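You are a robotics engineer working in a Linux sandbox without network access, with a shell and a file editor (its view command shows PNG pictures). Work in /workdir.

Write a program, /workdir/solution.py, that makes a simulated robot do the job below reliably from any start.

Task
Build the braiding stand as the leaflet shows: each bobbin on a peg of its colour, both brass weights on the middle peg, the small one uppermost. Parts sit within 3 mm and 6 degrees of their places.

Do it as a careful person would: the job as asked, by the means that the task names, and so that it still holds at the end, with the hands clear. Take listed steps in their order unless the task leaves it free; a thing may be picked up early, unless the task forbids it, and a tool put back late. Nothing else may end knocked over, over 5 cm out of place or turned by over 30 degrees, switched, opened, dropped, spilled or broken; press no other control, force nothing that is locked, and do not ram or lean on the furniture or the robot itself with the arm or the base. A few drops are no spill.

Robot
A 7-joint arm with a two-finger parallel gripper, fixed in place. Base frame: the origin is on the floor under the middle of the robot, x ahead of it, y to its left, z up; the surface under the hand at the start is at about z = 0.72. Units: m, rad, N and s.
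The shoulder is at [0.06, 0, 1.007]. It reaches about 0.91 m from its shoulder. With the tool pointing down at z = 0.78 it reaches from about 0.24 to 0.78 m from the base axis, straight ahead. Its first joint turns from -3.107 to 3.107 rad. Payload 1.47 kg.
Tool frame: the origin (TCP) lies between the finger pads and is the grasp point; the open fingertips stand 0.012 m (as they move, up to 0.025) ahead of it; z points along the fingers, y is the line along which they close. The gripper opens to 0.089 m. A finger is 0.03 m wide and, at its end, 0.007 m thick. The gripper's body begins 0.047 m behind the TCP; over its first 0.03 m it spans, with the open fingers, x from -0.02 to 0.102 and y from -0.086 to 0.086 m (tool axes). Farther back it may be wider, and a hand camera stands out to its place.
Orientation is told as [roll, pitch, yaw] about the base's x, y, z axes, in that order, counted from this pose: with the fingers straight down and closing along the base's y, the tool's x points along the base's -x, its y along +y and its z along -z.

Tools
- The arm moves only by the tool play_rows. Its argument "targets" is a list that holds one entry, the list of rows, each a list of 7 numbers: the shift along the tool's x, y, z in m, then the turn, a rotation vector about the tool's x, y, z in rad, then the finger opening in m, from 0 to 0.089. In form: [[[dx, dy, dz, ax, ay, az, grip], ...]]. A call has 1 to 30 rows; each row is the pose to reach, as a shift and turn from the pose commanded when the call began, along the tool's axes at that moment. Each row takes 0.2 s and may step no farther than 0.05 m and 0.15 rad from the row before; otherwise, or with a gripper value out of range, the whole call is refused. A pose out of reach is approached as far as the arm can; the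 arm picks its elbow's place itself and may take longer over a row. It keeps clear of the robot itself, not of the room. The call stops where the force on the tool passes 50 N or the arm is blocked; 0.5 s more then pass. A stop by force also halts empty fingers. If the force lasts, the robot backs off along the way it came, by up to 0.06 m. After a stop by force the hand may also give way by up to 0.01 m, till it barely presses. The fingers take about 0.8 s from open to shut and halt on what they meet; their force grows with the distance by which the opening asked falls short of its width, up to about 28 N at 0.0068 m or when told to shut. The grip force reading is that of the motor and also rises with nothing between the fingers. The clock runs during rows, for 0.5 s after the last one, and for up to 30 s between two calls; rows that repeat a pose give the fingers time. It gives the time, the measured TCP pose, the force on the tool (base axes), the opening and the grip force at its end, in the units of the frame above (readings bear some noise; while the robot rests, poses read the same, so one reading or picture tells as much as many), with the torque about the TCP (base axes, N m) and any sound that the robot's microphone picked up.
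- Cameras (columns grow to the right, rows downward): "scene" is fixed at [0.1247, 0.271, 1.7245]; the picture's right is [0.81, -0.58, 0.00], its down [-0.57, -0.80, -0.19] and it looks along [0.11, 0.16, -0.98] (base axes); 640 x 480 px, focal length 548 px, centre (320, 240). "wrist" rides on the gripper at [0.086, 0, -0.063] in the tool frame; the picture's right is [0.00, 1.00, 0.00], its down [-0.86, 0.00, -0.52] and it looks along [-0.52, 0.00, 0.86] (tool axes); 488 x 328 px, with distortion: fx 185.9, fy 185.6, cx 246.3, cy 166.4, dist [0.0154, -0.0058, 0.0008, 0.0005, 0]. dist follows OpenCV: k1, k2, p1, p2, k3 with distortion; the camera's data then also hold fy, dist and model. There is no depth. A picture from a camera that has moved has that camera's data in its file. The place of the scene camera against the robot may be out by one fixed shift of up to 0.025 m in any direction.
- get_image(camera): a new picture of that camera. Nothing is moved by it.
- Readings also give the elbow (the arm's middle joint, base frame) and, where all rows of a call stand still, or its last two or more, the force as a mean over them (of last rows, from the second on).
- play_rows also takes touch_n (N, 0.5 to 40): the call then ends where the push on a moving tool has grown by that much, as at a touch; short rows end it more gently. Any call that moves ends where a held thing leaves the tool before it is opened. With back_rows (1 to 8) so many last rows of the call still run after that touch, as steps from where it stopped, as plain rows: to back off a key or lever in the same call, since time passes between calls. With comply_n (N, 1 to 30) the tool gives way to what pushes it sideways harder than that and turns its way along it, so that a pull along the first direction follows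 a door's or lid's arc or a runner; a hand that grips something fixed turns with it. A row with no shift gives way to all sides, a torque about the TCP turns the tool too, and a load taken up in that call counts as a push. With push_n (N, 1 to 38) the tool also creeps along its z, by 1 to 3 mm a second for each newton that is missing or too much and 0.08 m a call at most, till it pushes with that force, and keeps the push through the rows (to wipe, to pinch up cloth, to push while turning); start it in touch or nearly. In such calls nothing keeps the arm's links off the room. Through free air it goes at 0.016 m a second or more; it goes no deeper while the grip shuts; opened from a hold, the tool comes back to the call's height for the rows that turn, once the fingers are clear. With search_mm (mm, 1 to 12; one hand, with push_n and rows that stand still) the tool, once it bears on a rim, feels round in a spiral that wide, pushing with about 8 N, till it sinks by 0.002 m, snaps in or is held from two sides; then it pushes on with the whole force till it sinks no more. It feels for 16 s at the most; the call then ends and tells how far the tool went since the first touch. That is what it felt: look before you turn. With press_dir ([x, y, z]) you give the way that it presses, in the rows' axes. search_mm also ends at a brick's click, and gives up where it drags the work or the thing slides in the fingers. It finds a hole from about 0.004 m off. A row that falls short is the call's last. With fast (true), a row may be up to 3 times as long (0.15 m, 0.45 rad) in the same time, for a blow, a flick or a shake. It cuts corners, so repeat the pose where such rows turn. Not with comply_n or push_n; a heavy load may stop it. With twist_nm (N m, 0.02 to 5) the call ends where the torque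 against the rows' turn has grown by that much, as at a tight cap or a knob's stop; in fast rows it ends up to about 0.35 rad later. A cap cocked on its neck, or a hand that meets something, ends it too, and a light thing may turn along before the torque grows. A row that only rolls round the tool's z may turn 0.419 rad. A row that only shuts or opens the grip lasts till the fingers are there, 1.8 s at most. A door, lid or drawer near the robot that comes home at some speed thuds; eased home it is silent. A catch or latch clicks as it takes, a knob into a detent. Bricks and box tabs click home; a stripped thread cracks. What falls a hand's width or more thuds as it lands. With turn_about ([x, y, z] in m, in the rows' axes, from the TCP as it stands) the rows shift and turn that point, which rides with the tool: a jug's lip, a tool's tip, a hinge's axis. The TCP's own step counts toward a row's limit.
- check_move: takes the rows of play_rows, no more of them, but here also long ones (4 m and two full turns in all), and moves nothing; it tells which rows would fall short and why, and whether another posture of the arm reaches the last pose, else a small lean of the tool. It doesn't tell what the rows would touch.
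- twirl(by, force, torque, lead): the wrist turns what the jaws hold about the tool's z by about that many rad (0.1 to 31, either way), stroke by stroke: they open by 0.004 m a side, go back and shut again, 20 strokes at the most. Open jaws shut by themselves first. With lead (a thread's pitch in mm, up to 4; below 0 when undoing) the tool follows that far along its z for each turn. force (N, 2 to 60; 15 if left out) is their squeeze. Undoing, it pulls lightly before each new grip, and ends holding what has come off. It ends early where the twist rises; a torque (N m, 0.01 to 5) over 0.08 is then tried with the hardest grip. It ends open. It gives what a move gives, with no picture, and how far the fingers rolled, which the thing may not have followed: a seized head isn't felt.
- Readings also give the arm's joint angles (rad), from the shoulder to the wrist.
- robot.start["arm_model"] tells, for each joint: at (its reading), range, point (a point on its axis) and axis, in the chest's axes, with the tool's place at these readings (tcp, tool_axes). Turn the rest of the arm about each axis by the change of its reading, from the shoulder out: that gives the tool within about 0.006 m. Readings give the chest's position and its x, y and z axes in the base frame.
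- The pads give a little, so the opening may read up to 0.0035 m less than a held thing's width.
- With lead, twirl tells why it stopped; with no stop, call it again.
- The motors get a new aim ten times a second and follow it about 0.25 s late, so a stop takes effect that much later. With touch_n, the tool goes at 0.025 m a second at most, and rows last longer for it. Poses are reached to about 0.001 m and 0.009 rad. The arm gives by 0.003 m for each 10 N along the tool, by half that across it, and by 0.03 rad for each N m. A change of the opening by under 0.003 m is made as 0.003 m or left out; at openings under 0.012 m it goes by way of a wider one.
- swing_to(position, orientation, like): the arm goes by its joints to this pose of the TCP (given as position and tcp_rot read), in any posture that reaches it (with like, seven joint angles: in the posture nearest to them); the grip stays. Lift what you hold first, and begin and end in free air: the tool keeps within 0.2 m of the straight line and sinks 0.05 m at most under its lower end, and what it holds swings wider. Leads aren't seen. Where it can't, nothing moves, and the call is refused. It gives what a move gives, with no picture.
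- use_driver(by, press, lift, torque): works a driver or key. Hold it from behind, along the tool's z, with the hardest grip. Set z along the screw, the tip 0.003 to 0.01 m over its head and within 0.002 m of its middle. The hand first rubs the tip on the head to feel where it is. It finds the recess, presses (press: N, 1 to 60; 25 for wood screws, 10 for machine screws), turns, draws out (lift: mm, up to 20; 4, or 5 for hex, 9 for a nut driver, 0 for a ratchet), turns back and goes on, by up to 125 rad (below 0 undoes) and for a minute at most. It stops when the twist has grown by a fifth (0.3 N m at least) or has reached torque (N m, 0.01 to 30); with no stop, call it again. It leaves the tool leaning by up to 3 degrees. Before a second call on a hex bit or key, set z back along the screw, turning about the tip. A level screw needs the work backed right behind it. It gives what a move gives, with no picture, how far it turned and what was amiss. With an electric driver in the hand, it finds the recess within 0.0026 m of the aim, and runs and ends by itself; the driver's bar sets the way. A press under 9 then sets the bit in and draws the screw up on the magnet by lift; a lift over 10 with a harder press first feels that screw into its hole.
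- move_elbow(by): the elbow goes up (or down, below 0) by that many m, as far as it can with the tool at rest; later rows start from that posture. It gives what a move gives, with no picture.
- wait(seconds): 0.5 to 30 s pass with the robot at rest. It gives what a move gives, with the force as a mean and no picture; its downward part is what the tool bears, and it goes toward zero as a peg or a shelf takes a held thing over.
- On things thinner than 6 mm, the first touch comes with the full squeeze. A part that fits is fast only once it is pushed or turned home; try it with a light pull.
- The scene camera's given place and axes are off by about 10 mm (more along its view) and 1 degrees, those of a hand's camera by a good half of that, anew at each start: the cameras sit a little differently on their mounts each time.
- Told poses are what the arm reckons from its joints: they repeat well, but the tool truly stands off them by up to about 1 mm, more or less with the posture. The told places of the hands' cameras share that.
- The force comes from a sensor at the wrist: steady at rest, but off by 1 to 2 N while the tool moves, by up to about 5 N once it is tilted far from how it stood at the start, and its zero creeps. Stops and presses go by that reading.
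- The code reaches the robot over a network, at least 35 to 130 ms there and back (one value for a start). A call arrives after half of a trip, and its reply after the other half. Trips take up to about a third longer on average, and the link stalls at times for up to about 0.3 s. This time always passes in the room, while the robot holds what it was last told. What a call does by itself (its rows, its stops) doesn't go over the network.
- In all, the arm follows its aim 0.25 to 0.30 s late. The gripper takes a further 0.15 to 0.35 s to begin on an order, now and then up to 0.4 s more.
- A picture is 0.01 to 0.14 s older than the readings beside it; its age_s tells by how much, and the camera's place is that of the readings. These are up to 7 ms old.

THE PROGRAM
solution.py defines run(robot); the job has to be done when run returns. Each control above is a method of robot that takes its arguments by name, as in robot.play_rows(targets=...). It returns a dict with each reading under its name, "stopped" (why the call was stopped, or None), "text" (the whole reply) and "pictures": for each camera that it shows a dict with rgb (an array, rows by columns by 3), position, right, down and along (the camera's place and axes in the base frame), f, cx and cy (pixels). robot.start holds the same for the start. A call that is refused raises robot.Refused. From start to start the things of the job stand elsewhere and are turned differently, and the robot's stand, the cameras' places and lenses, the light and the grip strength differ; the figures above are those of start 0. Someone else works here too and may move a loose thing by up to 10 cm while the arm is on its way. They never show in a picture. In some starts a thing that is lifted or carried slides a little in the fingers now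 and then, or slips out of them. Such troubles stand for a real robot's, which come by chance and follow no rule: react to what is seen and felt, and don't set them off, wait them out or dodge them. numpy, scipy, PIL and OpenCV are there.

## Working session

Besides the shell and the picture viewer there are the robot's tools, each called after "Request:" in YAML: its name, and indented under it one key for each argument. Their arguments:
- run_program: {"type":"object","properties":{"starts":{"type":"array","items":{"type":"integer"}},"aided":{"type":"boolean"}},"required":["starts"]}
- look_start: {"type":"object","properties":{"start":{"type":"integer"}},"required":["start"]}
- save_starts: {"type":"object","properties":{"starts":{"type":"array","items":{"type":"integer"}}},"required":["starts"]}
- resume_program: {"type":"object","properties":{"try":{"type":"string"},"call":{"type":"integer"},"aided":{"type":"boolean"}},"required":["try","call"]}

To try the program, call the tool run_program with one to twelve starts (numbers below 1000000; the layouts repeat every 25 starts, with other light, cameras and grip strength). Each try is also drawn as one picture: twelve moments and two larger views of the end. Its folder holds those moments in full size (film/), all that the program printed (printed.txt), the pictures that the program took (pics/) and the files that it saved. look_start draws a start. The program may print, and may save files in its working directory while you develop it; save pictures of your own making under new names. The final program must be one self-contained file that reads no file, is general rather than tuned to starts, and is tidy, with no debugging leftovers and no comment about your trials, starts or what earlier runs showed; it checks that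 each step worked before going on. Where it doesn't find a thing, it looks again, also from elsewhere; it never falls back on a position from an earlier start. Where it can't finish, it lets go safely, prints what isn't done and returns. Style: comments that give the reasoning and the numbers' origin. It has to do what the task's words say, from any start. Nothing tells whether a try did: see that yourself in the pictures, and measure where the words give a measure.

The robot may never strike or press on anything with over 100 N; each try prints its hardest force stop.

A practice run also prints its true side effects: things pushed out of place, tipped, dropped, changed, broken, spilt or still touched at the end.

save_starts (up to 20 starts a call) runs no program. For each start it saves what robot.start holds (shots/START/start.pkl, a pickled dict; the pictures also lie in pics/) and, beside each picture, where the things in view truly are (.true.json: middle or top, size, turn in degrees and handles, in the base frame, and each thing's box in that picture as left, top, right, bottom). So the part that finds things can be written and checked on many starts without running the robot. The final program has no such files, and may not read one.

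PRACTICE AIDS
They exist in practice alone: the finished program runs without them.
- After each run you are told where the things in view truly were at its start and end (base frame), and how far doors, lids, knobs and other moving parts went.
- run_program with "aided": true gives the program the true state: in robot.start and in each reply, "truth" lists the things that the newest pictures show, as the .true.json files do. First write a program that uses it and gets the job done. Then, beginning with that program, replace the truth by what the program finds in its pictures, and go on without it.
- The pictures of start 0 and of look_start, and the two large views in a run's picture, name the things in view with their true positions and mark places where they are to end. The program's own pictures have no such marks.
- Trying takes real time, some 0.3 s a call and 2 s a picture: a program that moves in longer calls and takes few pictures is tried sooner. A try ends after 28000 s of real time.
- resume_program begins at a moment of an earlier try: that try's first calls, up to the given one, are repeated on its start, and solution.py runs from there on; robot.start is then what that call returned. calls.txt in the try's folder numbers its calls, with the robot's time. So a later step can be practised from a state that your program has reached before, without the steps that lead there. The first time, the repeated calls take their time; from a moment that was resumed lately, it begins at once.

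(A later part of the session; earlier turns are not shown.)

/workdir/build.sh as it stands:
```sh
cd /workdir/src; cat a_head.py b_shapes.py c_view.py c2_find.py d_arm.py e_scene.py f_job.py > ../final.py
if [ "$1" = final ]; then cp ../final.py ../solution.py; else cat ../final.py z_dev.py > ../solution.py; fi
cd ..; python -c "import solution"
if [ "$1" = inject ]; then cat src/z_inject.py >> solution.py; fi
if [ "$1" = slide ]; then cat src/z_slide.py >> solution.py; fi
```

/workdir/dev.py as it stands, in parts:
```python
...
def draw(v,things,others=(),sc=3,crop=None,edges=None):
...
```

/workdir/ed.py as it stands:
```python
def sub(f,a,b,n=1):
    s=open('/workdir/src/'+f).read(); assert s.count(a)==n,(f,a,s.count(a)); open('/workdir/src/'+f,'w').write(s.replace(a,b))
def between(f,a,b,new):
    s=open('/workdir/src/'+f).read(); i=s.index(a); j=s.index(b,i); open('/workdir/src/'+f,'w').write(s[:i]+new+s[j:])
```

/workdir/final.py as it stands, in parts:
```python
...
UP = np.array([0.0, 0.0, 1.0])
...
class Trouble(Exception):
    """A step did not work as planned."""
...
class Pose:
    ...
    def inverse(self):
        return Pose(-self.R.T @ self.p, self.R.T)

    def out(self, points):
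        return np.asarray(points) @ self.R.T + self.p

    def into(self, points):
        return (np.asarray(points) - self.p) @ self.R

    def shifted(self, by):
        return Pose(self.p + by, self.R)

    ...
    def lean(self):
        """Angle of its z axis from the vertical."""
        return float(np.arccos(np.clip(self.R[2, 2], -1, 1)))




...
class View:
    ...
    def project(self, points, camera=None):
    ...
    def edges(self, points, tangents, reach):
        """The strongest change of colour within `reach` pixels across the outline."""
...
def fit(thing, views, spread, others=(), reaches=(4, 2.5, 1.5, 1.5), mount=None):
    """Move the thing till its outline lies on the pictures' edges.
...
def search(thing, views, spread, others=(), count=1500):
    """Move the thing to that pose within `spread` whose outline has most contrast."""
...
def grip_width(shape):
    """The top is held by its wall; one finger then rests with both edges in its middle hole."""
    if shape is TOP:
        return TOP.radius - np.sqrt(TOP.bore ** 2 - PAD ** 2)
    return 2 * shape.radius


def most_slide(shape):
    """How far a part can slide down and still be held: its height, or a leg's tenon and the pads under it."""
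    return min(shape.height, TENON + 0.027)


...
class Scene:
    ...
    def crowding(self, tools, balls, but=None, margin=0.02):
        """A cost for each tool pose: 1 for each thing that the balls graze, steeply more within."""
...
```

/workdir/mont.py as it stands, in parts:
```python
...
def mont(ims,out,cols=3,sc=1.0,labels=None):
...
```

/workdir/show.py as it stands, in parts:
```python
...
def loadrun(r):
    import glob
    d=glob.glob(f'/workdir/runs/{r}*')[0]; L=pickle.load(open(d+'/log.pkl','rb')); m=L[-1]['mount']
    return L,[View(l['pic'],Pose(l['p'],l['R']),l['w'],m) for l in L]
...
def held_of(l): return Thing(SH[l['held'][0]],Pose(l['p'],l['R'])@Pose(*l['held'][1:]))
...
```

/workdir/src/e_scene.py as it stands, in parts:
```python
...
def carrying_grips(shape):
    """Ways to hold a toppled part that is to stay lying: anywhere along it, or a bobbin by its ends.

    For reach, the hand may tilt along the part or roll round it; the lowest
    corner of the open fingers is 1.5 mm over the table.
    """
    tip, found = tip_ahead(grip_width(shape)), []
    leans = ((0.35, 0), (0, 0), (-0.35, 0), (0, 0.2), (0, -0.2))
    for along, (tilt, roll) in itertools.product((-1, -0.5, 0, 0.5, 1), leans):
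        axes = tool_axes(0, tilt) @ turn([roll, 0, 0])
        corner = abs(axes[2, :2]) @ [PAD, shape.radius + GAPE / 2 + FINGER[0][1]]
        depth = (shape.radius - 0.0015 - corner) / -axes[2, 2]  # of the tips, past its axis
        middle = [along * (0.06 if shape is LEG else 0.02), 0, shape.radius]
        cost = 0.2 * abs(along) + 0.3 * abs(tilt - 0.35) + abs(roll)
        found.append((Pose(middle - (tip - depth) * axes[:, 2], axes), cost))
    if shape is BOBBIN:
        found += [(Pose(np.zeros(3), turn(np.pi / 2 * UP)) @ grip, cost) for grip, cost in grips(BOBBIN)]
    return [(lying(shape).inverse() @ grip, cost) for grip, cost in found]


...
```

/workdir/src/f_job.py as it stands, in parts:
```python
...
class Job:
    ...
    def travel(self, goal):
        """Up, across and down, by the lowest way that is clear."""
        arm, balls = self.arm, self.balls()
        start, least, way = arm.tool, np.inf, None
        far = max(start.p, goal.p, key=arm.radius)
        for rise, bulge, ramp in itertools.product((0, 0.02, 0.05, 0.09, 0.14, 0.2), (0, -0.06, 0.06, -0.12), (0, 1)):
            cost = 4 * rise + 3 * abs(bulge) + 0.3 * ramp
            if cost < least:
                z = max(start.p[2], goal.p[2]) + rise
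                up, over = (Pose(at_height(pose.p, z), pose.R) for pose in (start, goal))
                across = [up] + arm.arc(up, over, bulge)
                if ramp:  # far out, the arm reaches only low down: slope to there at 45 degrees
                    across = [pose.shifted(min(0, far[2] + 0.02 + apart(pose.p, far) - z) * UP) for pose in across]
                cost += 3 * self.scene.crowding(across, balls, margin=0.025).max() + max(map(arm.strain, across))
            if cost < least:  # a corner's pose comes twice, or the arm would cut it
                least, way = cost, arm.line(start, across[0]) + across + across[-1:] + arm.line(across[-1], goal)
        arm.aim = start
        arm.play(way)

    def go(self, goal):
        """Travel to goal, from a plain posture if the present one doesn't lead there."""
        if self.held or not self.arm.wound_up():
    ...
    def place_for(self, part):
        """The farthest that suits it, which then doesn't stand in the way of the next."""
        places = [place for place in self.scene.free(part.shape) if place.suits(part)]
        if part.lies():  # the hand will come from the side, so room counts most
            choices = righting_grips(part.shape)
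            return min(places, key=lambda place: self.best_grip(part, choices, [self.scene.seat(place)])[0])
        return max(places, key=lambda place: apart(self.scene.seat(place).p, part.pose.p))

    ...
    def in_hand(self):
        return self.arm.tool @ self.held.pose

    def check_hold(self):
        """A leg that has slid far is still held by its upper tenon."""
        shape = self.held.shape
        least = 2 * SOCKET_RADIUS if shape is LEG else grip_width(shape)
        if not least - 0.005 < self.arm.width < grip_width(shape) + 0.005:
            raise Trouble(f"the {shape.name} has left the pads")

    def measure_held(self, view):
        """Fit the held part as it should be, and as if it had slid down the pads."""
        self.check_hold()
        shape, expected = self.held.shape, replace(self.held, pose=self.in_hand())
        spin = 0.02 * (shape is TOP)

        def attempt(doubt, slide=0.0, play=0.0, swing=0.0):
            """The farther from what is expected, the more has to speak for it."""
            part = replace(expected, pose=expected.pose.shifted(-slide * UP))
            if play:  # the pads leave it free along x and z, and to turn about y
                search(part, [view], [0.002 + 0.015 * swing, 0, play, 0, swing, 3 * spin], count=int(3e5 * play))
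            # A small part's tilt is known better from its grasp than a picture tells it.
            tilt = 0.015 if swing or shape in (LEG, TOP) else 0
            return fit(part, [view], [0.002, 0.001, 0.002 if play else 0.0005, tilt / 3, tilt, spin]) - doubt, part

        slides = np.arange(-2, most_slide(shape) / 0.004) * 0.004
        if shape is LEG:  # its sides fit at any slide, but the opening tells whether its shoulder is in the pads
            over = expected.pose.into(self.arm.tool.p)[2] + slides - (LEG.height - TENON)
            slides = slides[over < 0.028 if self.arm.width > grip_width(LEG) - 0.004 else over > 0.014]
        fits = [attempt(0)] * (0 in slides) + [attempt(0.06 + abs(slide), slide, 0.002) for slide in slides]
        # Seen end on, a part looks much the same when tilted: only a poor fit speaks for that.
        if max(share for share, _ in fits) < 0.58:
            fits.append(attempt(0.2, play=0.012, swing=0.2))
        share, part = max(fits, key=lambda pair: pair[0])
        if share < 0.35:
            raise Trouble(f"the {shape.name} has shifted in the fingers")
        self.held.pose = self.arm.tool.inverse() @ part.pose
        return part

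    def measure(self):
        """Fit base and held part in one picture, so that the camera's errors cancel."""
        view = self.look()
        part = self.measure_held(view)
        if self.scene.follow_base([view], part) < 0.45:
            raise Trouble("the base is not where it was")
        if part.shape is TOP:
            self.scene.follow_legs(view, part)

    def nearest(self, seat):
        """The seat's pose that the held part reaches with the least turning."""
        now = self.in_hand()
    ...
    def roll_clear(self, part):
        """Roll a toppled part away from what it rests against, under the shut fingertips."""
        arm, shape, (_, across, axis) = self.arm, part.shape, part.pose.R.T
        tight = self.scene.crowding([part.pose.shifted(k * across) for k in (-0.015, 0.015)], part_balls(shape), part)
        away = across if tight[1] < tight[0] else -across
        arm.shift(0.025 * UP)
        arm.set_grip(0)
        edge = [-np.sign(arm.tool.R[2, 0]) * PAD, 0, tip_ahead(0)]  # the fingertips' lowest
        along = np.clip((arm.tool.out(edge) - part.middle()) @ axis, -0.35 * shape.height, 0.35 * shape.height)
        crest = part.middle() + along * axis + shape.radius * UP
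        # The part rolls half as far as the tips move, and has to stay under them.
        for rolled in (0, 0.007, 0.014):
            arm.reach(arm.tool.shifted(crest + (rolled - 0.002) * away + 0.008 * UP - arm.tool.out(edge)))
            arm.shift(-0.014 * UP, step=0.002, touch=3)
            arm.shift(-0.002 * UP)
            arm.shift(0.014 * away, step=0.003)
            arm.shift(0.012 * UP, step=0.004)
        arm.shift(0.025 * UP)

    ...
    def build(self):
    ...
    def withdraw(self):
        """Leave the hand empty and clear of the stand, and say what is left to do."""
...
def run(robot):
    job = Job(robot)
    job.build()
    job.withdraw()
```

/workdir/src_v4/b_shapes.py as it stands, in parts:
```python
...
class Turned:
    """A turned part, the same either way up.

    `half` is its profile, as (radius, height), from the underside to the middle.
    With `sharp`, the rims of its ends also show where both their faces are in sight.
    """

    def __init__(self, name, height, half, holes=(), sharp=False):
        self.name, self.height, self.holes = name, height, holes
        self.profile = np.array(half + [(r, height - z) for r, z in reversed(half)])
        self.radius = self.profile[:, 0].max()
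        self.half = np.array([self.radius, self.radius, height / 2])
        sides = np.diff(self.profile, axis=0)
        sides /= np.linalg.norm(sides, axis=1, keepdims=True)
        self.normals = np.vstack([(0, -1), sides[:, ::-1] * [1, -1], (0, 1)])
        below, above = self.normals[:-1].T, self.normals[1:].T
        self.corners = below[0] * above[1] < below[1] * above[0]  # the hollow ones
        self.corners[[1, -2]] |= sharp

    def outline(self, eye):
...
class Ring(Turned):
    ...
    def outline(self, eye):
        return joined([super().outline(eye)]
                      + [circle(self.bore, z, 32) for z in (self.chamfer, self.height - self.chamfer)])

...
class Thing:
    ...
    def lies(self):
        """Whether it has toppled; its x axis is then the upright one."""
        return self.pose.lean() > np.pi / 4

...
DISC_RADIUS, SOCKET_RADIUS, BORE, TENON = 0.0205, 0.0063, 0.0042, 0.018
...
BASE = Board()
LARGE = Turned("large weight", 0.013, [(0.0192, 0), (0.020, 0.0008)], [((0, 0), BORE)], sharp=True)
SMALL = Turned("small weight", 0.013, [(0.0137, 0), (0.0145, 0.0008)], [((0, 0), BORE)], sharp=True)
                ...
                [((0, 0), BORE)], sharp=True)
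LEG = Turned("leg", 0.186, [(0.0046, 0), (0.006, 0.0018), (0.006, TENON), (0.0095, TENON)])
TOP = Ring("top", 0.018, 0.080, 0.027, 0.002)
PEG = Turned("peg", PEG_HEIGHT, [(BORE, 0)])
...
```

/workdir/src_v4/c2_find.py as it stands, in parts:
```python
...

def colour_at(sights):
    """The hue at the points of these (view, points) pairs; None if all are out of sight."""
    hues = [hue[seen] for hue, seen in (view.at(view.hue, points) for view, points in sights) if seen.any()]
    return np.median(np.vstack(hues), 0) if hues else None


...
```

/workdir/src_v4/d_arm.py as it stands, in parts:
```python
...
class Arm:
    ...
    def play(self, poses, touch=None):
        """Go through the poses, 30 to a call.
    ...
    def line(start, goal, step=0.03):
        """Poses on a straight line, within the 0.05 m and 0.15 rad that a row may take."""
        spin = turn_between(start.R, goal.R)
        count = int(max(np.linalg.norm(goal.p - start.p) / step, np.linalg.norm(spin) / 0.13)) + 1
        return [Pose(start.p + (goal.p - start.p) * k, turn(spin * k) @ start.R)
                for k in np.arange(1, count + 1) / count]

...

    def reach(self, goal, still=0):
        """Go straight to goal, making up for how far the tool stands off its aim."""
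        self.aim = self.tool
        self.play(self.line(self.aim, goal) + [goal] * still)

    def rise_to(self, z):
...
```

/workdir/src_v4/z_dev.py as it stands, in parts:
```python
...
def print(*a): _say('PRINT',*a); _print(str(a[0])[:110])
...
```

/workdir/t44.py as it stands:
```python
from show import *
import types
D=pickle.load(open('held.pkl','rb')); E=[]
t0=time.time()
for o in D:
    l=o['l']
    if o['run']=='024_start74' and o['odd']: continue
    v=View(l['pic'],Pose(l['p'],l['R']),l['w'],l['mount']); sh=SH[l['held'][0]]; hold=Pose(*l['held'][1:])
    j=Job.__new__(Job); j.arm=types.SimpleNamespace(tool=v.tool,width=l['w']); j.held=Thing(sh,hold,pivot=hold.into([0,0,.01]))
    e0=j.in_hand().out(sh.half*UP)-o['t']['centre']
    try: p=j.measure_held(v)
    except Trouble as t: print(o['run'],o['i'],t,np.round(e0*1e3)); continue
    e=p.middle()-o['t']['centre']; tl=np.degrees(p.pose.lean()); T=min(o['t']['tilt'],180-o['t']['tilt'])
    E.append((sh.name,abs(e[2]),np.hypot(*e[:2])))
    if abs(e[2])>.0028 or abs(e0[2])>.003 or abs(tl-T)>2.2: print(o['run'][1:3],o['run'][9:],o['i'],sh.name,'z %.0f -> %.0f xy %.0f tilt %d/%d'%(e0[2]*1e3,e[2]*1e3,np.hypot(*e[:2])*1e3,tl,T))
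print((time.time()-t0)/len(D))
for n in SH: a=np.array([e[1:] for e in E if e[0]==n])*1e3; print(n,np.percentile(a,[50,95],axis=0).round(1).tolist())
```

```bash
cd /workdir && cp -r src src_v5 && cat > e1.py <<'EOF'
from ed import *
sub('b_shapes.py','''    With `sharp`, the rims of its ends also show where both their faces are in sight.
    """

    def __init__(self, name, height, half, holes=(), sharp=False):''','''    The rims numbered in `sharp` also show where both their faces are in sight.
    """

    def __init__(self, name, height, half, holes=(), sharp=()):''')
sub('b_shapes.py','''        self.corners[[1, -2]] |= sharp
''','''        for rim in sharp:
            self.corners[[rim, -1 - rim]] = True
''')
sub('b_shapes.py','sharp=True','sharp=[1]',3)
sub('b_shapes.py','''LEG = Turned("leg", 0.186, [(0.0046, 0), (0.006, 0.0018), (0.006, TENON), (0.0095, TENON)])
''','''LEG_PROFILE = [(0.0046, 0), (0.006, 0.0018), (0.006, TENON), (0.0095, TENON)]
LEG = Turned("leg", 0.186, LEG_PROFILE)
NEAR_LEG = Turned("leg", LEG.height, LEG_PROFILE, sharp=[1, 3])  # as it looks in the fingers
''')
between('f_job.py','    def measure_held(self, view):','    def measure(self):','''    def measure_held(self, view):
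        """Fit the held part as it should be, and as if it had slid down the pads or swung in them."""
        self.check_hold()
        shape, expected = self.held.shape, replace(self.held, pose=self.in_hand())
        spin = 0.02 * (shape is TOP)

        def attempt(doubt, slide=0.0, play=0.0, swing=0.0):
            """The farther from what is expected, the more has to speak for it."""
            part = replace(expected, pose=expected.pose.shifted(-slide * UP))
            if play:  # the pads leave it free along x and z, and to turn about y
                search(part, [view], [0.002 + 0.015 * swing, 0, play, 0, swing, 3 * spin], count=int(3e5 * play))
            # A small part's tilt is known better from its grasp than a picture tells it.
            tilt = 0.015 if swing or shape is TOP else 0
            return fit(part, [view], [0.002, 0.001, 0.002 if play else 0.0005, tilt / 3, tilt, spin]) - doubt, part

        if shape is LEG:
            fits = [self.fit_held_leg(expected, view)]
        else:
            slides = np.arange(-0.008, most_slide(shape), 0.004)
            fits = [attempt(0)] + [attempt(0.06 + abs(slide), slide, 0.002) for slide in slides]
        # Seen end on, a part looks much the same when tilted: only a poor fit speaks for that.
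        if max(share for share, _ in fits) < 0.58:
            fits.append(attempt(0.2, play=0.012, swing=0.2))
        share, part = max(fits, key=lambda pair: pair[0])
        if share < 0.35:
            raise Trouble(f"the {shape.name} has shifted in the fingers")
        self.held.pose = self.arm.tool.inverse() @ part.pose
        return part

    def fit_held_leg(self, expected, view):
        """A leg's sides fit at any slide: only its upper end and the opening tell how far it has slid."""
        by_shaft, found = self.arm.width > grip_width(LEG) - 0.004, []
        for slide in np.arange(-5, most_slide(LEG) / 0.004) * 0.004:
            leg = replace(expected, shape=NEAR_LEG, pose=expected.pose.shifted(-slide * UP))
            # The pads end 0.014 to 0.028 m under the TCP, by their tilt; past that, they close on the tenon.
            over = leg.pose.into(self.arm.tool.p)[2] - (LEG.height - TENON)
            doubt = 0.12 * (slide != 0) + 4 * abs(slide) + (over > 0.028 if by_shaft else over < 0.014)
            share = fit(leg, [view], [0.002, 0.001, 0.002, 0.005, 0.015, 0])
            found.append((end_share(leg, view) - doubt, share, leg))
        return max(found, key=lambda entry: entry[0])[1:]

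''')
sub('c2_find.py','''def colour_at(sights):''','''def end_share(leg, view):
    """The share of the outline of a leg's upper end that has an edge within a pixel."""
    points, tangents = view.outline(leg)
    end = points[:, 2] > LEG.height - TENON - 0.001
    if not end.any():
        return 0.0
    points = leg.pose.out(points[end])
    pixels, _, found = view.edges(points, tangents[end] @ leg.pose.R.T, 1.5)
    return (found & (np.linalg.norm(pixels - view.project(points), axis=1) < 1)).sum() / max(len(points), 12)


def colour_at(sights):''')
# feel along tight ways
sub('f_job.py','''        arm.aim = start
        arm.play(way)
''','''        arm.aim = start
        # Where no way is quite clear, feel along the best.  12 N is over the error of a turning sensor.
        if arm.play(way, touch=12 * (self.scene.crowding(way, balls, margin=0.001).max() > 2)):
            raise Trouble("the hand met something on its way")
''')
sub('d_arm.py','''    def reach(self, goal, still=0):
        """Go straight to goal, making up for how far the tool stands off its aim."""
        self.aim = self.tool
        self.play(self.line(self.aim, goal) + [goal] * still)
''','''    def reach(self, goal, still=0, touch=None):
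        """Go straight to goal, making up for how far the tool stands off its aim."""
        self.aim = self.tool
        return self.play(self.line(self.aim, goal) + [goal] * still, touch)
''')
sub('f_job.py','''            if part.lies():
                self.roll_clear(part)
''','''            if part.lies() and arm.tool.p[2] < tool.p[2] + 0.035:  # any higher, it wasn't the fingertips
                self.roll_clear(part)
''')
sub('f_job.py','''            arm.reach(arm.tool.shifted(crest + (rolled - 0.002) * away + 0.008 * UP - arm.tool.out(edge)))
''','''            over = crest + (rolled - 0.002) * away + 0.008 * UP
            if arm.reach(arm.tool.shifted(over - arm.tool.out(edge)), touch=6):
                break
''')
sub('f_job.py','''    job.build()
    job.withdraw()''','''    try:
        job.build()
    finally:
        job.withdraw()''')
EOF
python e1.py && sh build.sh && cat show.py dev.py | head -60; sed -i "s/open('held.pkl','rb')); E=\[\]/open('held.pkl','rb'))+pickle.load(open('held2.pkl','rb')); E=[]/" t44.py; time python t44.py
```

```text
from dev import *
SH={s.name:s for s in (LARGE,SMALL,BOBBIN,LEG,TOP)}
def loadrun(r):
    import glob
    d=glob.glob(f'/workdir/runs/{r}*')[0]; L=pickle.load(open(d+'/log.pkl','rb')); m=L[-1]['mount']
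    return L,[View(l['pic'],Pose(l['p'],l['R']),l['w'],m) for l in L]
def scene_of(l):
    sc=Scene(); sc.base=Thing(BASE,Pose(*l['base']))
    for p,f in zip(sc.places,l['filled']): p.filled=f
    sc.loose=[Thing(SH[n],Pose(p,R)) for n,p,R in l['loose']]
    return sc
def held_of(l): return Thing(SH[l['held'][0]],Pose(l['p'],l['R'])@Pose(*l['held'][1:]))
if __name__=='__main__':
    L,V=loadrun(sys.argv[1]); idx=[int(a) for a in sys.argv[3:]]; sc=float(sys.argv[2])
    mont([L[i]['pic']['rgb'] for i in idx],'v/a.jpg',3 if sc<1.3 else 2,sc,idx)
import pickle,time,sys
from mont import mont
exec(''.join(open(f'/workdir/src/{n}.py').read() for n in ('a_head','b_shapes','c_view','c2_find','d_arm','e_scene','f_job')))
STARTS=(1,2,4,13,18,31,44,45)
def load(s,mount=None):
    L=pickle.load(open(f'/workdir/runs/011_start{s}/log.pkl','rb'))
    mount=np.zeros(6) if mount is None else mount
    V=[View(l['pic'],Pose(l['p'],l['R']),l['w'],mount) for l in L]
    return L,V
def tru(l,name): return [t for t in l['truth'] if name in t['name']]
def draw(v,things,others=(),sc=3,crop=None,edges=None):
    im=v.rgb*(.6+.4*v.clear[...,None]); im=cv2.resize(np.clip(im,0,255).astype(np.uint8),None,fx=sc,fy=sc,interpolation=cv2.INTER_CUBIC)
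    allp=[]
    for t in things:
        p,tg=v.outline(t,others)
        if not len(p): continue
        uv=v.project(t.pose.out(p)); allp.append(uv)
        for q in uv: cv2.circle(im,tuple(((q+.5)*sc-.5).round().astype(int)),1,(255,0,255),-1)
        if edges:
            e,n,f=v.edges(t.pose.out(p),tg@t.pose.R.T,edges)
            for q in e[f]: cv2.circle(im,tuple(((q+.5)*sc-.5).round().astype(int)),1,(0,255,255),-1)
    if crop and allp:
        a=np.vstack(allp); c=(a.min(0)+a.max(0))/2*sc; h=crop*sc//2
        im=cv2.getRectSubPix(im,(2*h,2*h),tuple(map(float,c.round()+.5)))
    return im
14 10 74 leg z 23 -> -0 xy 2 tilt 1/1
14 10 75 leg z 16 -> -1 xy 1 tilt 0/0
14 10 76 leg z 9 -> -1 xy 1 tilt 1/1
14 12 35 bobbin z -0 -> 3 xy 2 tilt 0/3
14 14 29 bobbin z 4 -> 1 xy 0 tilt 0/1
14 15 19 small weight z 4 -> -0 xy 1 tilt 0/1
14 15 20 small weight z -1 -> -1 xy 2 tilt 0/6
014_start15 49 the bobbin has shifted in the fingers [ 10. -13.  12.]
14 7 21 bobbin z 0 -> 0 xy 2 tilt 0/3
014_start8 45 the bobbin has shifted in the fingers [-2.  4.  3.]
14 9 32 bobbin z 7 -> 2 xy 0 tilt 0/1
16 14 114 leg z 5 -> 0 xy 1 tilt 0/0
16 15 91 top z 6 -> 1 xy 1 tilt 1/1
17 10 77 leg z 17 -> -1 xy 1 tilt 0/1
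17 10 78 leg z 16 -> 0 xy 1 tilt 0/0
17 11 84 leg z 0 -> -3 xy 2 tilt 1/0
17 21 78 leg z -0 -> -3 xy 1 tilt 1/1
17 22 121 leg z 19 -> 1 xy 1 tilt 1/1
17 23 37 bobbin z 5 -> 1 xy 2 tilt 0/0
17 50 125 top z 8 -> 1 xy 1 tilt 0/1
18 7 104 leg z -4 -> 1 xy 1 tilt 0/1
19 13 17 small weight z -0 -> -7 xy 2 tilt 0/0
19 13 18 small weight z -7 -> -7 xy 3 tilt 0/0
19 13 111 leg z -6 -> 0 xy 1 tilt 1/1
21 19 20 leg z -4 -> -0 xy 1 tilt 0/0
22 2 20 leg z -3 -> 0 xy 0 tilt 1/1
22 2 25 top z 6 -> 1 xy 1 tilt 0/0
23 11 126 leg z 9 -> -2 xy 0 tilt 0/0
23 20 106 leg z -4 -> 1 xy 1 tilt 1/1
23 20 132 leg z -0 -> -6 xy 4 tilt 1/0
23 23 137 top z 3 -> 2 xy 2 tilt 0/0
23 3 131 leg z -16 -> -2 xy 1 tilt 0/0
23 3 132 leg z -16 -> -3 xy 1 tilt 1/0
24 65 43 bobbin z 6 -> 1 xy 2 tilt 0/1
24 65 93 top z 4 -> 1 xy 1 tilt 0/0
24 67 77 leg z 42 -> 1 xy 1 tilt 0/0
24 68 27 bobbin z 5 -> 1 xy 1 tilt 0/0
024_start69 37 the bobbin has shifted in the fingers [-0.  2. 33.]
24 69 54 bobbin z 25 -> 1 xy 2 tilt 0/4
24 70 16 large weight z -3 -> -4 xy 3 tilt 0/0
24 71 40 small weight z 7 -> -2 xy 2 tilt 10/10
24 72 62 leg z -0 -> -3 xy 3 tilt 0/0
25 67 117 leg z 34 -> 1 xy 1 tilt 0/0
25 67 122 leg z 21 -> 1 xy 1 tilt 0/1
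25 67 146 leg z -4 -> -0 xy 1 tilt 0/0
25 67 147 leg z -3 -> 0 xy 1 tilt 0/1
25 68 73 leg z 41 -> -2 xy 0 tilt 0/0
25 68 78 leg z 33 -> -0 xy 1 tilt 0/1
25 68 83 leg z 12 -> 0 xy 0 tilt 0/0
25 68 88 leg z 45 -> 0 xy 0 tilt 0/1
25 74 62 leg z 36 -> 1 xy 0 tilt 1/1
25 74 67 leg z 31 -> -5 xy 3 tilt 0/0
25 74 68 leg z -5 -> -5 xy 3 tilt 0/1
25 74 72 leg z 20 -> -1 xy 1 tilt 0/0
25 81 62 leg z 39 -> 1 xy 1 tilt 0/0
25 81 67 leg z 24 -> 2 xy 1 tilt 0/1
25 81 72 leg z 28 -> 0 xy 2 tilt 0/1
25 82 62 leg z 40 -> 1 xy 0 tilt 0/0
25 82 67 leg z 28 -> 1 xy 0 tilt 0/0
25 82 68 leg z 3 -> 2 xy 0 tilt 0/0
25 82 72 leg z 18 -> 0 xy 0 tilt 0/0
25 83 95 leg z 40 -> 1 xy 1 tilt 0/0
25 83 100 leg z 27 -> 1 xy 1 tilt 0/0
25 83 105 leg z 16 -> -1 xy 2 tilt 0/0
27 84 136 leg z 9 -> 2 xy 1 tilt 0/0
27 86 99 leg z 8 -> 0 xy 1 tilt 0/0
27 86 125 leg z -17 -> -0 xy 1 tilt 0/0
27 86 126 leg z -9 -> -1 xy 1 tilt 0/0
27 86 127 leg z -4 -> 0 xy 1 tilt 0/0
27 87 140 leg z -41 -> -27 xy 3 tilt 0/2
27 88 118 leg z 3 -> -0 xy 1 tilt 0/0
27 88 124 leg z -14 -> -13 xy 3 tilt 0/0
27 88 125 leg z -4 -> -4 xy 2 tilt 0/1
27 88 130 leg z -17 -> -18 xy 5 tilt 0/0
27 88 159 leg z 8 -> 0 xy 0 tilt 0/1
27 88 160 leg z -29 -> -18 xy 4 tilt 0/0
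27 89 173 leg z -5 -> 1 xy 1 tilt 1/1
27 90 96 leg z -16 -> -1 xy 2 tilt 0/1
27 90 97 leg z -16 -> -0 xy 2 tilt 1/1
27 90 132 leg z -19 -> -0 xy 2 tilt 0/0
27 90 133 leg z -20 -> -19 xy 1 tilt 0/3
27 90 134 leg z -15 -> -13 xy 0 tilt 0/3
27 91 95 leg z -16 -> -1 xy 1 tilt 0/0
27 91 96 leg z -16 -> -0 xy 1 tilt 0/0
27 91 97 leg z -3 -> -1 xy 1 tilt 0/0
0.23338980272887055
large weight [[0.3, 1.2], [0.9, 2.3]]
small weight [[0.4, 1.3], [1.3, 2.6]]
bobbin [[0.7, 1.1], [1.5, 2.2]]
leg [[0.6, 1.2], [2.4, 2.3]]
top [[1.2, 0.8], [2.0, 1.9]]
real	3m48.105s
user	3m42.110s
sys	0m1.089s
```

```bash
cd /workdir && cat > t49.py <<'EOF'
from show import *
ims=[];labs=[]
for r,idx in (('027_start88',(123,124,130,160)),('027_start90',(132,133))):
    L,V=loadrun(r)
    for i in idx:
        l=L[i]
        if not l['held']: print(r,i,'none'); continue
        h=held_of(l); h.shape=NEAR_LEG
        ims.append(draw(V[i],[h],sc=1)); labs.append(f'{r[-2:]}:{i} tilt {np.pi-V[i].tool.lean():.2f}')
mont(ims,'v/a.jpg',3,1,labs)
EOF
python t49.py
```

```text
(no output)
```

View /workdir/v/a.jpg

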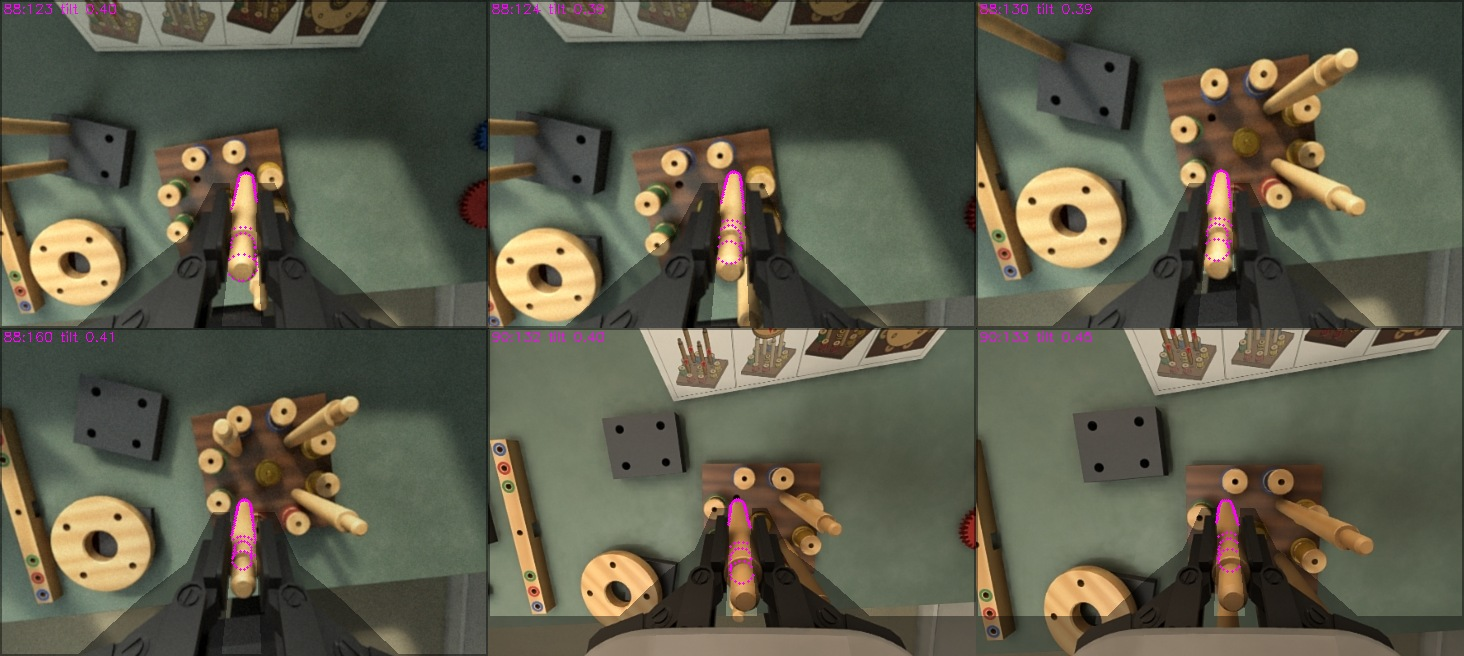

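```bash
cd /workdir && cat > e1.py <<'EOF'
from ed import *
sub('e_scene.py','itertools.product((-1, -0.5, 0, 0.5, 1), leans)','itertools.product(np.linspace(-1, 1, 9), leans)')
sub('e_scene.py','along * (0.06 if shape is LEG else 0.02)','along * (0.072 if shape is LEG else 0.02)')
EOF
python e1.py && sh build.sh inject && cat rep.sh
```

```text
# usage: rep.sh 013
for d in /workdir/runs/$1_*; do echo "$(basename $d): $(grep REAL $d/dev.txt) homes: $(grep 'HOME' $d/dev.txt | awk '{printf "%s%s%s ", substr($5,1,1), ($4=="True"?"":"!"), ($6=="calls"?$7:$8)}')"; grep -E "PRINT|Error" $d/dev.txt | cut -c1-150; done
```

Request:
run_program:
  starts: [87,88,92,93,94,95]
  aided: true

```text
start 87: the program ran to its end; ended at 945 s after 477 calls; force stops 0; side effects: none; picture: runs/028_start87/film.png
truly, at the start (base frame, m): braiding stand base middle [0.378, 0.447, 0.747], turned 47.0 degrees; large counterweight middle [0.468, 0.213, 0.726], turned -130.0 degrees; small counterweight middle [0.528, 0.186, 0.726], turned 178.0 degrees; red braiding bobbin middle [0.488, 0.066, 0.738], turned 140.0 degrees; red braiding bobbin middle [0.322, 0.261, 0.738], turned 53.0 degrees; yellow braiding bobbin middle [0.524, 0.36, 0.738], turned 14.0 degrees; yellow braiding bobbin middle [0.653, 0.231, 0.738], turned 153.0 degrees; blue braiding bobbin middle [0.515, 0.269, 0.738], turned -130.0 degrees; blue braiding bobbin middle [0.621, 0.288, 0.738], turned 74.0 degrees; green braiding bobbin middle [0.603, 0.378, 0.738], turned -88.0 degrees; green braiding bobbin middle [0.355, 0.198, 0.738], turned -126.0 degrees; braiding stand leg middle [0.26, 0.663, 0.821], turned -39.0 degrees; braiding stand leg middle [0.298, 0.71, 0.821], turned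 -39.0 degrees; braiding stand leg middle [0.312, 0.62, 0.821], turned -39.0 degrees; braiding stand leg middle [0.35, 0.667, 0.821], turned -39.0 degrees; braiding stand top middle [0.121, 0.566, 0.743], turned -113.0 degrees
truly, at the end (base frame, m): braiding stand base middle [0.378, 0.447, 0.747], turned 47.0 degrees; red braiding bobbin middle [0.456, 0.415, 0.762], turned 156.0 degrees; red braiding bobbin middle [0.415, 0.371, 0.762], turned -9.0 degrees; yellow braiding bobbin middle [0.453, 0.484, 0.762], turned 39.0 degrees; yellow braiding bobbin middle [0.409, 0.524, 0.762], turned -139.0 degrees; blue braiding bobbin middle [0.341, 0.522, 0.762], turned -162.0 degrees; blue braiding bobbin middle [0.301, 0.478, 0.762], turned 161.0 degrees; green braiding bobbin middle [0.303, 0.41, 0.762], turned -73.0 degrees; green braiding bobbin middle [0.347, 0.369, 0.762], turned -133.0 degrees; braiding stand leg middle [0.438, 0.449, 0.819], turned -63.0 degrees; braiding stand leg middle [0.318, 0.444, 0.819], turned -58.0 degrees; braiding stand leg middle [0.376, 0.506, 0.819], turned 64.0 degrees; braiding stand leg middle [0.38, 0.387, 0.819], turned -62.0 degrees; braiding stand top middle [0.378, 0.446, 0.903], turned 137.0 degrees; leg block middle [0.305, 0.665, 0.733], turned -39.0 degrees; rest block middle [0.143, 0.532, 0.727], turned -60.0 degrees
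Looking again: INJECTED drop
Looking again: INJECTED drop
Looking again: INJECTED drop
Looking again: the base is not where it was
Looking again: INJECTED drop
Looking again: INJECTED drop
The stand is built.

start 88: the program ran to its end; ended at 910 s after 481 calls; force stops 0; side effects: none; picture: runs/028_start88/film.png
truly, at the start (base frame, m): braiding stand base middle [0.467, -0.055, 0.747], turned -87.0 degrees; large counterweight middle [0.277, 0.061, 0.726], turned 173.0 degrees; small counterweight middle [0.258, -0.06, 0.726], turned 172.0 degrees; red braiding bobbin middle [0.433, -0.37, 0.738], turned 150.0 degrees; red braiding bobbin middle [0.324, -0.082, 0.738], turned 8.0 degrees; yellow braiding bobbin middle [0.586, -0.292, 0.738], turned -47.0 degrees; yellow braiding bobbin middle [0.57, -0.215, 0.738], turned -136.0 degrees; blue braiding bobbin middle [0.667, -0.383, 0.738], turned 5.0 degrees; blue braiding bobbin middle [0.428, -0.217, 0.738], turned -174.0 degrees; green braiding bobbin middle [0.367, -0.27, 0.738], turned -117.0 degrees; green braiding bobbin middle [0.327, -0.398, 0.738], turned 91.0 degrees; braiding stand leg middle [0.557, 0.202, 0.821], turned -110.0 degrees; braiding stand leg middle [0.613, 0.182, 0.821], turned -110.0 degrees; braiding stand leg middle [0.534, 0.139, 0.821], turned -110.0 degrees; braiding stand leg middle [0.59, 0.118, 0.821], turned -110.0 degrees; braiding stand top middle [0.38, 0.225, 0.743], turned -85.0 degrees
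truly, at the end (base frame, m): braiding stand base middle [0.467, -0.055, 0.747], turned -87.0 degrees; red braiding bobbin middle [0.388, -0.029, 0.762], turned -167.0 degrees; red braiding bobbin middle [0.391, -0.089, 0.762], turned -45.0 degrees; yellow braiding bobbin middle [0.441, -0.135, 0.762], turned -53.0 degrees; blue braiding bobbin middle [0.546, -0.082, 0.762], turned 109.0 degrees; blue braiding bobbin middle [0.544, -0.022, 0.762], turned -162.0 degrees; green braiding bobbin middle [0.433, 0.021, 0.762], turned -79.0 degrees; green braiding bobbin middle [0.493, 0.024, 0.762], turned 157.0 degrees; braiding stand leg middle [0.423, -0.016, 0.819], turned -134.0 degrees; braiding stand leg middle [0.507, -0.011, 0.819], turned -90.0 degrees; braiding stand leg middle [0.427, -0.1, 0.819], turned -15.0 degrees; braiding stand leg middle [0.511, -0.095, 0.819], turned -128.0 degrees; braiding stand top middle [0.467, -0.055, 0.903], turned -177.0 degrees; leg block middle [0.576, 0.159, 0.733], turned -107.0 degrees; rest block middle [0.392, 0.194, 0.727], turned -99.0 degrees; leaflet middle [0.803, -0.097, 0.853], turned -96.0 degrees
Looking again: INJECTED drop
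Looking again: stopped in row 2: the held thing left the tool
Looking again: INJECTED drop
Looking again: INJECTED drop
Looking again: INJECTED drop
Looking again: INJECTED drop
The stand is built.

start 92: the program ran to its end; ended at 909 s after 474 calls; force stops 0; side effects: none; picture: runs/028_start92/film.png
truly, at the start (base frame, m): braiding stand base middle [0.356, 0.409, 0.747], turned -66.0 degrees; large counterweight middle [0.187, 0.274, 0.726], turned 127.0 degrees; small counterweight middle [0.168, 0.345, 0.726], turned 92.0 degrees; red braiding bobbin middle [0.747, 0.332, 0.738], turned 145.0 degrees; red braiding bobbin middle [0.378, 0.148, 0.738], turned -58.0 degrees; yellow braiding bobbin middle [0.256, 0.225, 0.738], turned -84.0 degrees; yellow braiding bobbin middle [0.562, 0.314, 0.738], turned 119.0 degrees; blue braiding bobbin middle [0.499, 0.253, 0.738], turned 77.0 degrees; blue braiding bobbin middle [0.471, 0.164, 0.738], turned 90.0 degrees; green braiding bobbin middle [0.682, 0.299, 0.738], turned -92.0 degrees; green braiding bobbin middle [0.505, 0.057, 0.738], turned -107.0 degrees; braiding stand leg middle [0.195, 0.649, 0.821], turned -55.0 degrees; braiding stand leg middle [0.244, 0.683, 0.821], turned -55.0 degrees; braiding stand leg middle [0.233, 0.593, 0.821], turned -55.0 degrees; braiding stand leg middle [0.283, 0.628, 0.821], turned -55.0 degrees; braiding stand top middle [0.081, 0.519, 0.739], turned -58.0 degrees
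truly, at the end (base frame, m): braiding stand base middle [0.356, 0.408, 0.747], turned -66.0 degrees; large counterweight middle [0.356, 0.409, 0.75], turned -150.0 degrees; small counterweight middle [0.356, 0.409, 0.763], turned 167.0 degrees; red braiding bobbin middle [0.273, 0.405, 0.762], turned 146.0 degrees; red braiding bobbin middle [0.297, 0.349, 0.762], turned 105.0 degrees; yellow braiding bobbin middle [0.415, 0.349, 0.762], turned 89.0 degrees; yellow braiding bobbin middle [0.36, 0.325, 0.762], turned 63.0 degrees; blue braiding bobbin middle [0.416, 0.468, 0.762], turned 167.0 degrees; blue braiding bobbin middle [0.439, 0.413, 0.762], turned 114.0 degrees; green braiding bobbin middle [0.297, 0.468, 0.762], turned -28.0 degrees; green braiding bobbin middle [0.352, 0.492, 0.762], turned -38.0 degrees; braiding stand leg middle [0.378, 0.464, 0.819], turned -52.0 degrees; braiding stand leg middle [0.301, 0.43, 0.819], turned 137.0 degrees; braiding stand leg middle [0.411, 0.387, 0.819], turned -113.0 degrees; braiding stand leg middle [0.335, 0.353, 0.819], turned -71.0 degrees; braiding stand top middle [0.356, 0.409, 0.903], turned -156.0 degrees
Looking again: INJECTED drop
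Looking again: INJECTED drop
Looking again: INJECTED drop
Looking again: INJECTED drop
Looking again: INJECTED drop
The stand is built.

start 93: the program ran to its end; ended at 1736 s after 653 calls; force stops 0; side effects: none; picture: runs/028_start93/film.png
truly, at the start (base frame, m): braiding stand base middle [0.428, 0.393, 0.747], turned -45.0 degrees; large counterweight middle [0.558, 0.478, 0.726], turned 26.0 degrees; small counterweight middle [0.326, 0.218, 0.726], turned 154.0 degrees; red braiding bobbin middle [0.509, 0.125, 0.738], turned -138.0 degrees; red braiding bobbin middle [0.726, 0.311, 0.738], turned -64.0 degrees; yellow braiding bobbin middle [0.442, 0.185, 0.738], turned 167.0 degrees; yellow braiding bobbin middle [0.491, 0.023, 0.738], turned 163.0 degrees; blue braiding bobbin middle [0.365, 0.175, 0.738], turned 120.0 degrees; blue braiding bobbin middle [0.642, 0.26, 0.738], turned 156.0 degrees; green braiding bobbin middle [0.544, 0.074, 0.738], turned 73.0 degrees; green braiding bobbin middle [0.7, 0.197, 0.738], turned -171.0 degrees; braiding stand leg middle [0.245, 0.637, 0.821], turned -53.0 degrees; braiding stand leg middle [0.293, 0.673, 0.821], turned -53.0 degrees; braiding stand leg middle [0.287, 0.583, 0.821], turned -53.0 degrees; braiding stand leg middle [0.334, 0.619, 0.821], turned -53.0 degrees; braiding stand top middle [0.155, 0.497, 0.739], turned -82.0 degrees
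truly, at the end (base frame, m): braiding stand base middle [0.428, 0.393, 0.747], turned -45.0 degrees; large counterweight middle [0.428, 0.393, 0.75], turned 1.0 degrees; small counterweight middle [0.428, 0.393, 0.763], turned -113.0 degrees; red braiding bobbin middle [0.352, 0.359, 0.762], turned -91.0 degrees; red braiding bobbin middle [0.394, 0.317, 0.762], turned -17.0 degrees; yellow braiding bobbin middle [0.461, 0.317, 0.762], turned -128.0 degrees; yellow braiding bobbin middle [0.504, 0.359, 0.762], turned 147.0 degrees; blue braiding bobbin middle [0.504, 0.427, 0.762], turned 135.0 degrees; blue braiding bobbin middle [0.461, 0.469, 0.762], turned 140.0 degrees; green braiding bobbin middle [0.394, 0.469, 0.762], turned 167.0 degrees; green braiding bobbin middle [0.352, 0.426, 0.762], turned -75.0 degrees; braiding stand leg middle [0.368, 0.393, 0.819], turned -77.0 degrees; braiding stand leg middle [0.278, 0.672, 0.823], turned -64.0 degrees; braiding stand leg middle [0.428, 0.333, 0.819], turned -119.0 degrees; braiding stand leg middle [0.487, 0.393, 0.819], turned -78.0 degrees; braiding stand top middle [0.155, 0.497, 0.739], turned -82.0 degrees
Looking again: the small weight is not where it was
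Looking again: stopped in row 4: the held thing left the tool
Looking again: the bobbin is not where it was
Looking again: INJECTED drop
Looking again: INJECTED drop
Looking again: INJECTED drop
Looking again: INJECTED drop
Looking again: no leg is in sight
Looking again: no leg is in sight
Looking again: no leg is in sight
Looking again: no leg is in sight
Looking again: no leg is in sight
Looking again: no leg is in sight
Not fitted: 1 x leg, 1 x top

start 94: the program ran to its end; ended at 1580 s after 670 calls; force stops 0; side effects: none; picture: runs/028_start94/film.png
truly, at the start (base frame, m): braiding stand base middle [0.48, -0.025, 0.747], turned -90.0 degrees; large counterweight middle [0.31, -0.144, 0.726], turned 164.0 degrees; small counterweight middle [0.405, 0.118, 0.726], turned 161.0 degrees; red braiding bobbin middle [0.309, -0.417, 0.738], turned -110.0 degrees; red braiding bobbin middle [0.388, -0.331, 0.738], turned -53.0 degrees; yellow braiding bobbin middle [0.425, -0.183, 0.738], turned 112.0 degrees; yellow braiding bobbin middle [0.621, -0.331, 0.738], turned -83.0 degrees; blue braiding bobbin middle [0.287, 0.005, 0.738], turned 114.0 degrees; blue braiding bobbin middle [0.484, -0.209, 0.738], turned 8.0 degrees; green braiding bobbin middle [0.599, -0.172, 0.738], turned 67.0 degrees; green braiding bobbin middle [0.459, -0.268, 0.738], turned -7.0 degrees; braiding stand leg middle [0.562, 0.226, 0.821], turned -105.0 degrees; braiding stand leg middle [0.62, 0.211, 0.821], turned -105.0 degrees; braiding stand leg middle [0.545, 0.161, 0.821], turned -105.0 degrees; braiding stand leg middle [0.603, 0.145, 0.821], turned -105.0 degrees; braiding stand top middle [0.364, 0.269, 0.743], turned 176.0 degrees
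truly, at the end (base frame, m): braiding stand base middle [0.48, -0.025, 0.747], turned -90.0 degrees; large counterweight middle [0.481, -0.025, 0.75], turned 174.0 degrees; small counterweight middle [0.48, -0.025, 0.763], turned -89.0 degrees; red braiding bobbin middle [0.402, 0.005, 0.762], turned 50.0 degrees; red braiding bobbin middle [0.403, -0.055, 0.762], turned -43.0 degrees; yellow braiding bobbin middle [0.51, -0.103, 0.762], turned 121.0 degrees; yellow braiding bobbin middle [0.45, -0.103, 0.762], turned -73.0 degrees; blue braiding bobbin middle [0.559, -0.055, 0.762], turned -117.0 degrees; blue braiding bobbin middle [0.558, 0.005, 0.762], turned -32.0 degrees; green braiding bobbin middle [0.45, 0.052, 0.762], turned 126.0 degrees; green braiding bobbin middle [0.511, 0.053, 0.762], turned 54.0 degrees; braiding stand leg middle [0.438, 0.018, 0.819], turned -124.0 degrees; braiding stand leg middle [0.522, 0.021, 0.819], turned -169.0 degrees; braiding stand leg middle [0.522, -0.067, 0.819], turned 51.0 degrees; braiding stand leg middle [0.438, -0.067, 0.819], turned -135.0 degrees; braiding stand top middle [0.509, -0.016, 0.846], turned 173.0 degrees
Looking again: INJECTED drop
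Looking again: the bobbin is not where it was
Looking again: INJECTED drop
Looking again: INJECTED drop
Looking again: INJECTED drop
Looking again: INJECTED drop
Looking again: no top is in sight
Looking again: no top is in sight
Looking again: no top is in sight
Looking again: no top is in sight
Looking again: no top is in sight
Looking again: no top is in sight
Not fitted: 1 x top

start 95: the program ran to its end; ended at 1024 s after 500 calls; force stops 0; side effects: none; picture: runs/028_start95/film.png
truly, at the start (base frame, m): braiding stand base middle [0.448, 0.038, 0.747], turned -91.0 degrees; large counterweight middle [0.467, 0.234, 0.726], turned 113.0 degrees; small counterweight middle [0.284, -0.076, 0.726], turned 55.0 degrees; red braiding bobbin middle [0.411, -0.167, 0.738], turned -23.0 degrees; red braiding bobbin middle [0.284, -0.015, 0.738], turned 71.0 degrees; yellow braiding bobbin middle [0.299, -0.179, 0.738], turned 131.0 degrees; yellow braiding bobbin middle [0.295, 0.055, 0.738], turned 120.0 degrees; blue braiding bobbin middle [0.511, -0.297, 0.738], turned -145.0 degrees; blue braiding bobbin middle [0.39, -0.272, 0.738], turned 173.0 degrees; green braiding bobbin middle [0.598, -0.165, 0.738], turned 79.0 degrees; green braiding bobbin middle [0.607, -0.042, 0.738], turned -46.0 degrees; braiding stand leg middle [0.54, 0.261, 0.821], turned -78.0 degrees; braiding stand leg middle [0.599, 0.273, 0.821], turned -78.0 degrees; braiding stand leg middle [0.554, 0.195, 0.821], turned -78.0 degrees; braiding stand leg middle [0.613, 0.207, 0.821], turned -78.0 degrees; braiding stand top middle [0.294, 0.291, 0.74], turned -72.0 degrees
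truly, at the end (base frame, m): braiding stand base middle [0.449, 0.038, 0.747], turned -91.0 degrees; red braiding bobbin middle [0.372, 0.069, 0.762], turned 116.0 degrees; red braiding bobbin middle [0.37, 0.01, 0.762], turned -29.0 degrees; yellow braiding bobbin middle [0.477, -0.04, 0.762], turned 150.0 degrees; yellow braiding bobbin middle [0.417, -0.039, 0.762], turned -141.0 degrees; blue braiding bobbin middle [0.528, 0.066, 0.762], turned -106.0 degrees; blue braiding bobbin middle [0.526, 0.006, 0.762], turned -147.0 degrees; green braiding bobbin middle [0.48, 0.115, 0.762], turned -57.0 degrees; braiding stand leg middle [0.49, -0.005, 0.819], turned -109.0 degrees; braiding stand leg middle [0.408, 0.081, 0.819], turned -87.0 degrees; braiding stand leg middle [0.492, 0.079, 0.819], turned -65.0 degrees; braiding stand leg middle [0.406, -0.003, 0.819], turned -89.0 degrees; braiding stand top middle [0.449, 0.039, 0.903], turned 179.0 degrees; leg block middle [0.576, 0.234, 0.733], turned -78.0 degrees; rest block middle [0.356, 0.256, 0.727], turned -60.0 degrees; leaflet middle [0.773, -0.089, 0.853], turned -91.0 degrees
Looking again: INJECTED drop
Looking again: the bobbin is not where it was
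Looking again: INJECTED drop
Looking again: INJECTED drop
Looking again: INJECTED drop
Looking again: INJECTED drop
The stand is built.
```

```bash
cd /workdir && sh rep.sh 028 | grep -v PRINT; for d in runs/028_*; do echo $d $(grep -c "travel.*STOP" $d/dev.txt) $(grep "true held" $d/dev.txt | grep leg | awk -F'[][,]' '{printf "%d ", $4}'); done; cat > t49.py <<'EOF'
from show import *
ims=[];labs=[]
for r,idx in (('028_start93',(-22,-19,-18)),('028_start94',(-16,-13,-9))):
    L,V=loadrun(r)
    for i in idx:
        ims.append(L[i]['pic']['rgb']); labs.append(f'{r[-2:]}:{len(L)+i}')
    for t in L[idx[1]]['truth']:
        if ('leg' in t['name'] or 'top' in t['name']): print(t['name'],np.round(t['centre'],3),t['tilt'])
mont(ims,'v/a.jpg',3,1,labs)
EOF
python t49.py
```

```text
028_start87:  944.6 REAL 1312 CPU 135 homes: l1 s2 b2 b1 b1 b1 b1 b1 b1 b1 l1 l4 l2 l2 t1 
028_start88:  909.7 REAL 1249 CPU 96 homes: l3 s2 b3 b4 b1 b1 b1 b4 b5 b1 l5 l5 l2 l1 t1 
028_start92:  909.2 REAL 1257 CPU 109 homes: l5 s1 b3 b1 b4 b2 b2 b2 b2 b2 l3 l3 l1 l1 t2 
028_start93: 1735.6 REAL 2222 CPU 549 homes: l1 s1 b2 b1 b1 b1 b1 b1 b1 b1 l2 l1 l2 
028_start94: 1579.6 REAL 2014 CPU 377 homes: l1 s2 b1 b1 b1 b1 b6 b4 b4 b8 l1 l1 l1 l1 
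028_start95: 1023.7 REAL 1359 CPU 117 homes: l1 s1 b5 b5 b2 b4 b1 b1 b1 b8 l5 l4 l2 l4 t2 
runs/028_start87 0 2 1 0 0 0 0 0 -2 0
runs/028_start88 1 -1 1 0 1 0 0 0 0
runs/028_start92 0 0 0 0 0 0 1 1 0
runs/028_start93 0 -1 1 0 0 0 1
runs/028_start94 0 1 -1 0 0 0 1 0 0
runs/028_start95 0 2 0 0 0 0 0 1 -1
braiding stand leg [0.368 0.393 0.819] 0
braiding stand leg [0.278 0.672 0.823] 10
braiding stand leg [0.428 0.333 0.819] 0
braiding stand leg [0.487 0.393 0.819] 0
braiding stand top [0.155 0.497 0.739] 7
braiding stand leg [0.438 0.018 0.819] 0
braiding stand leg [0.522 0.021 0.819] 3
braiding stand leg [ 0.522 -0.067  0.819] 180
braiding stand leg [ 0.438 -0.067  0.819] 0
braiding stand top [ 0.509 -0.016  0.846] 68
```

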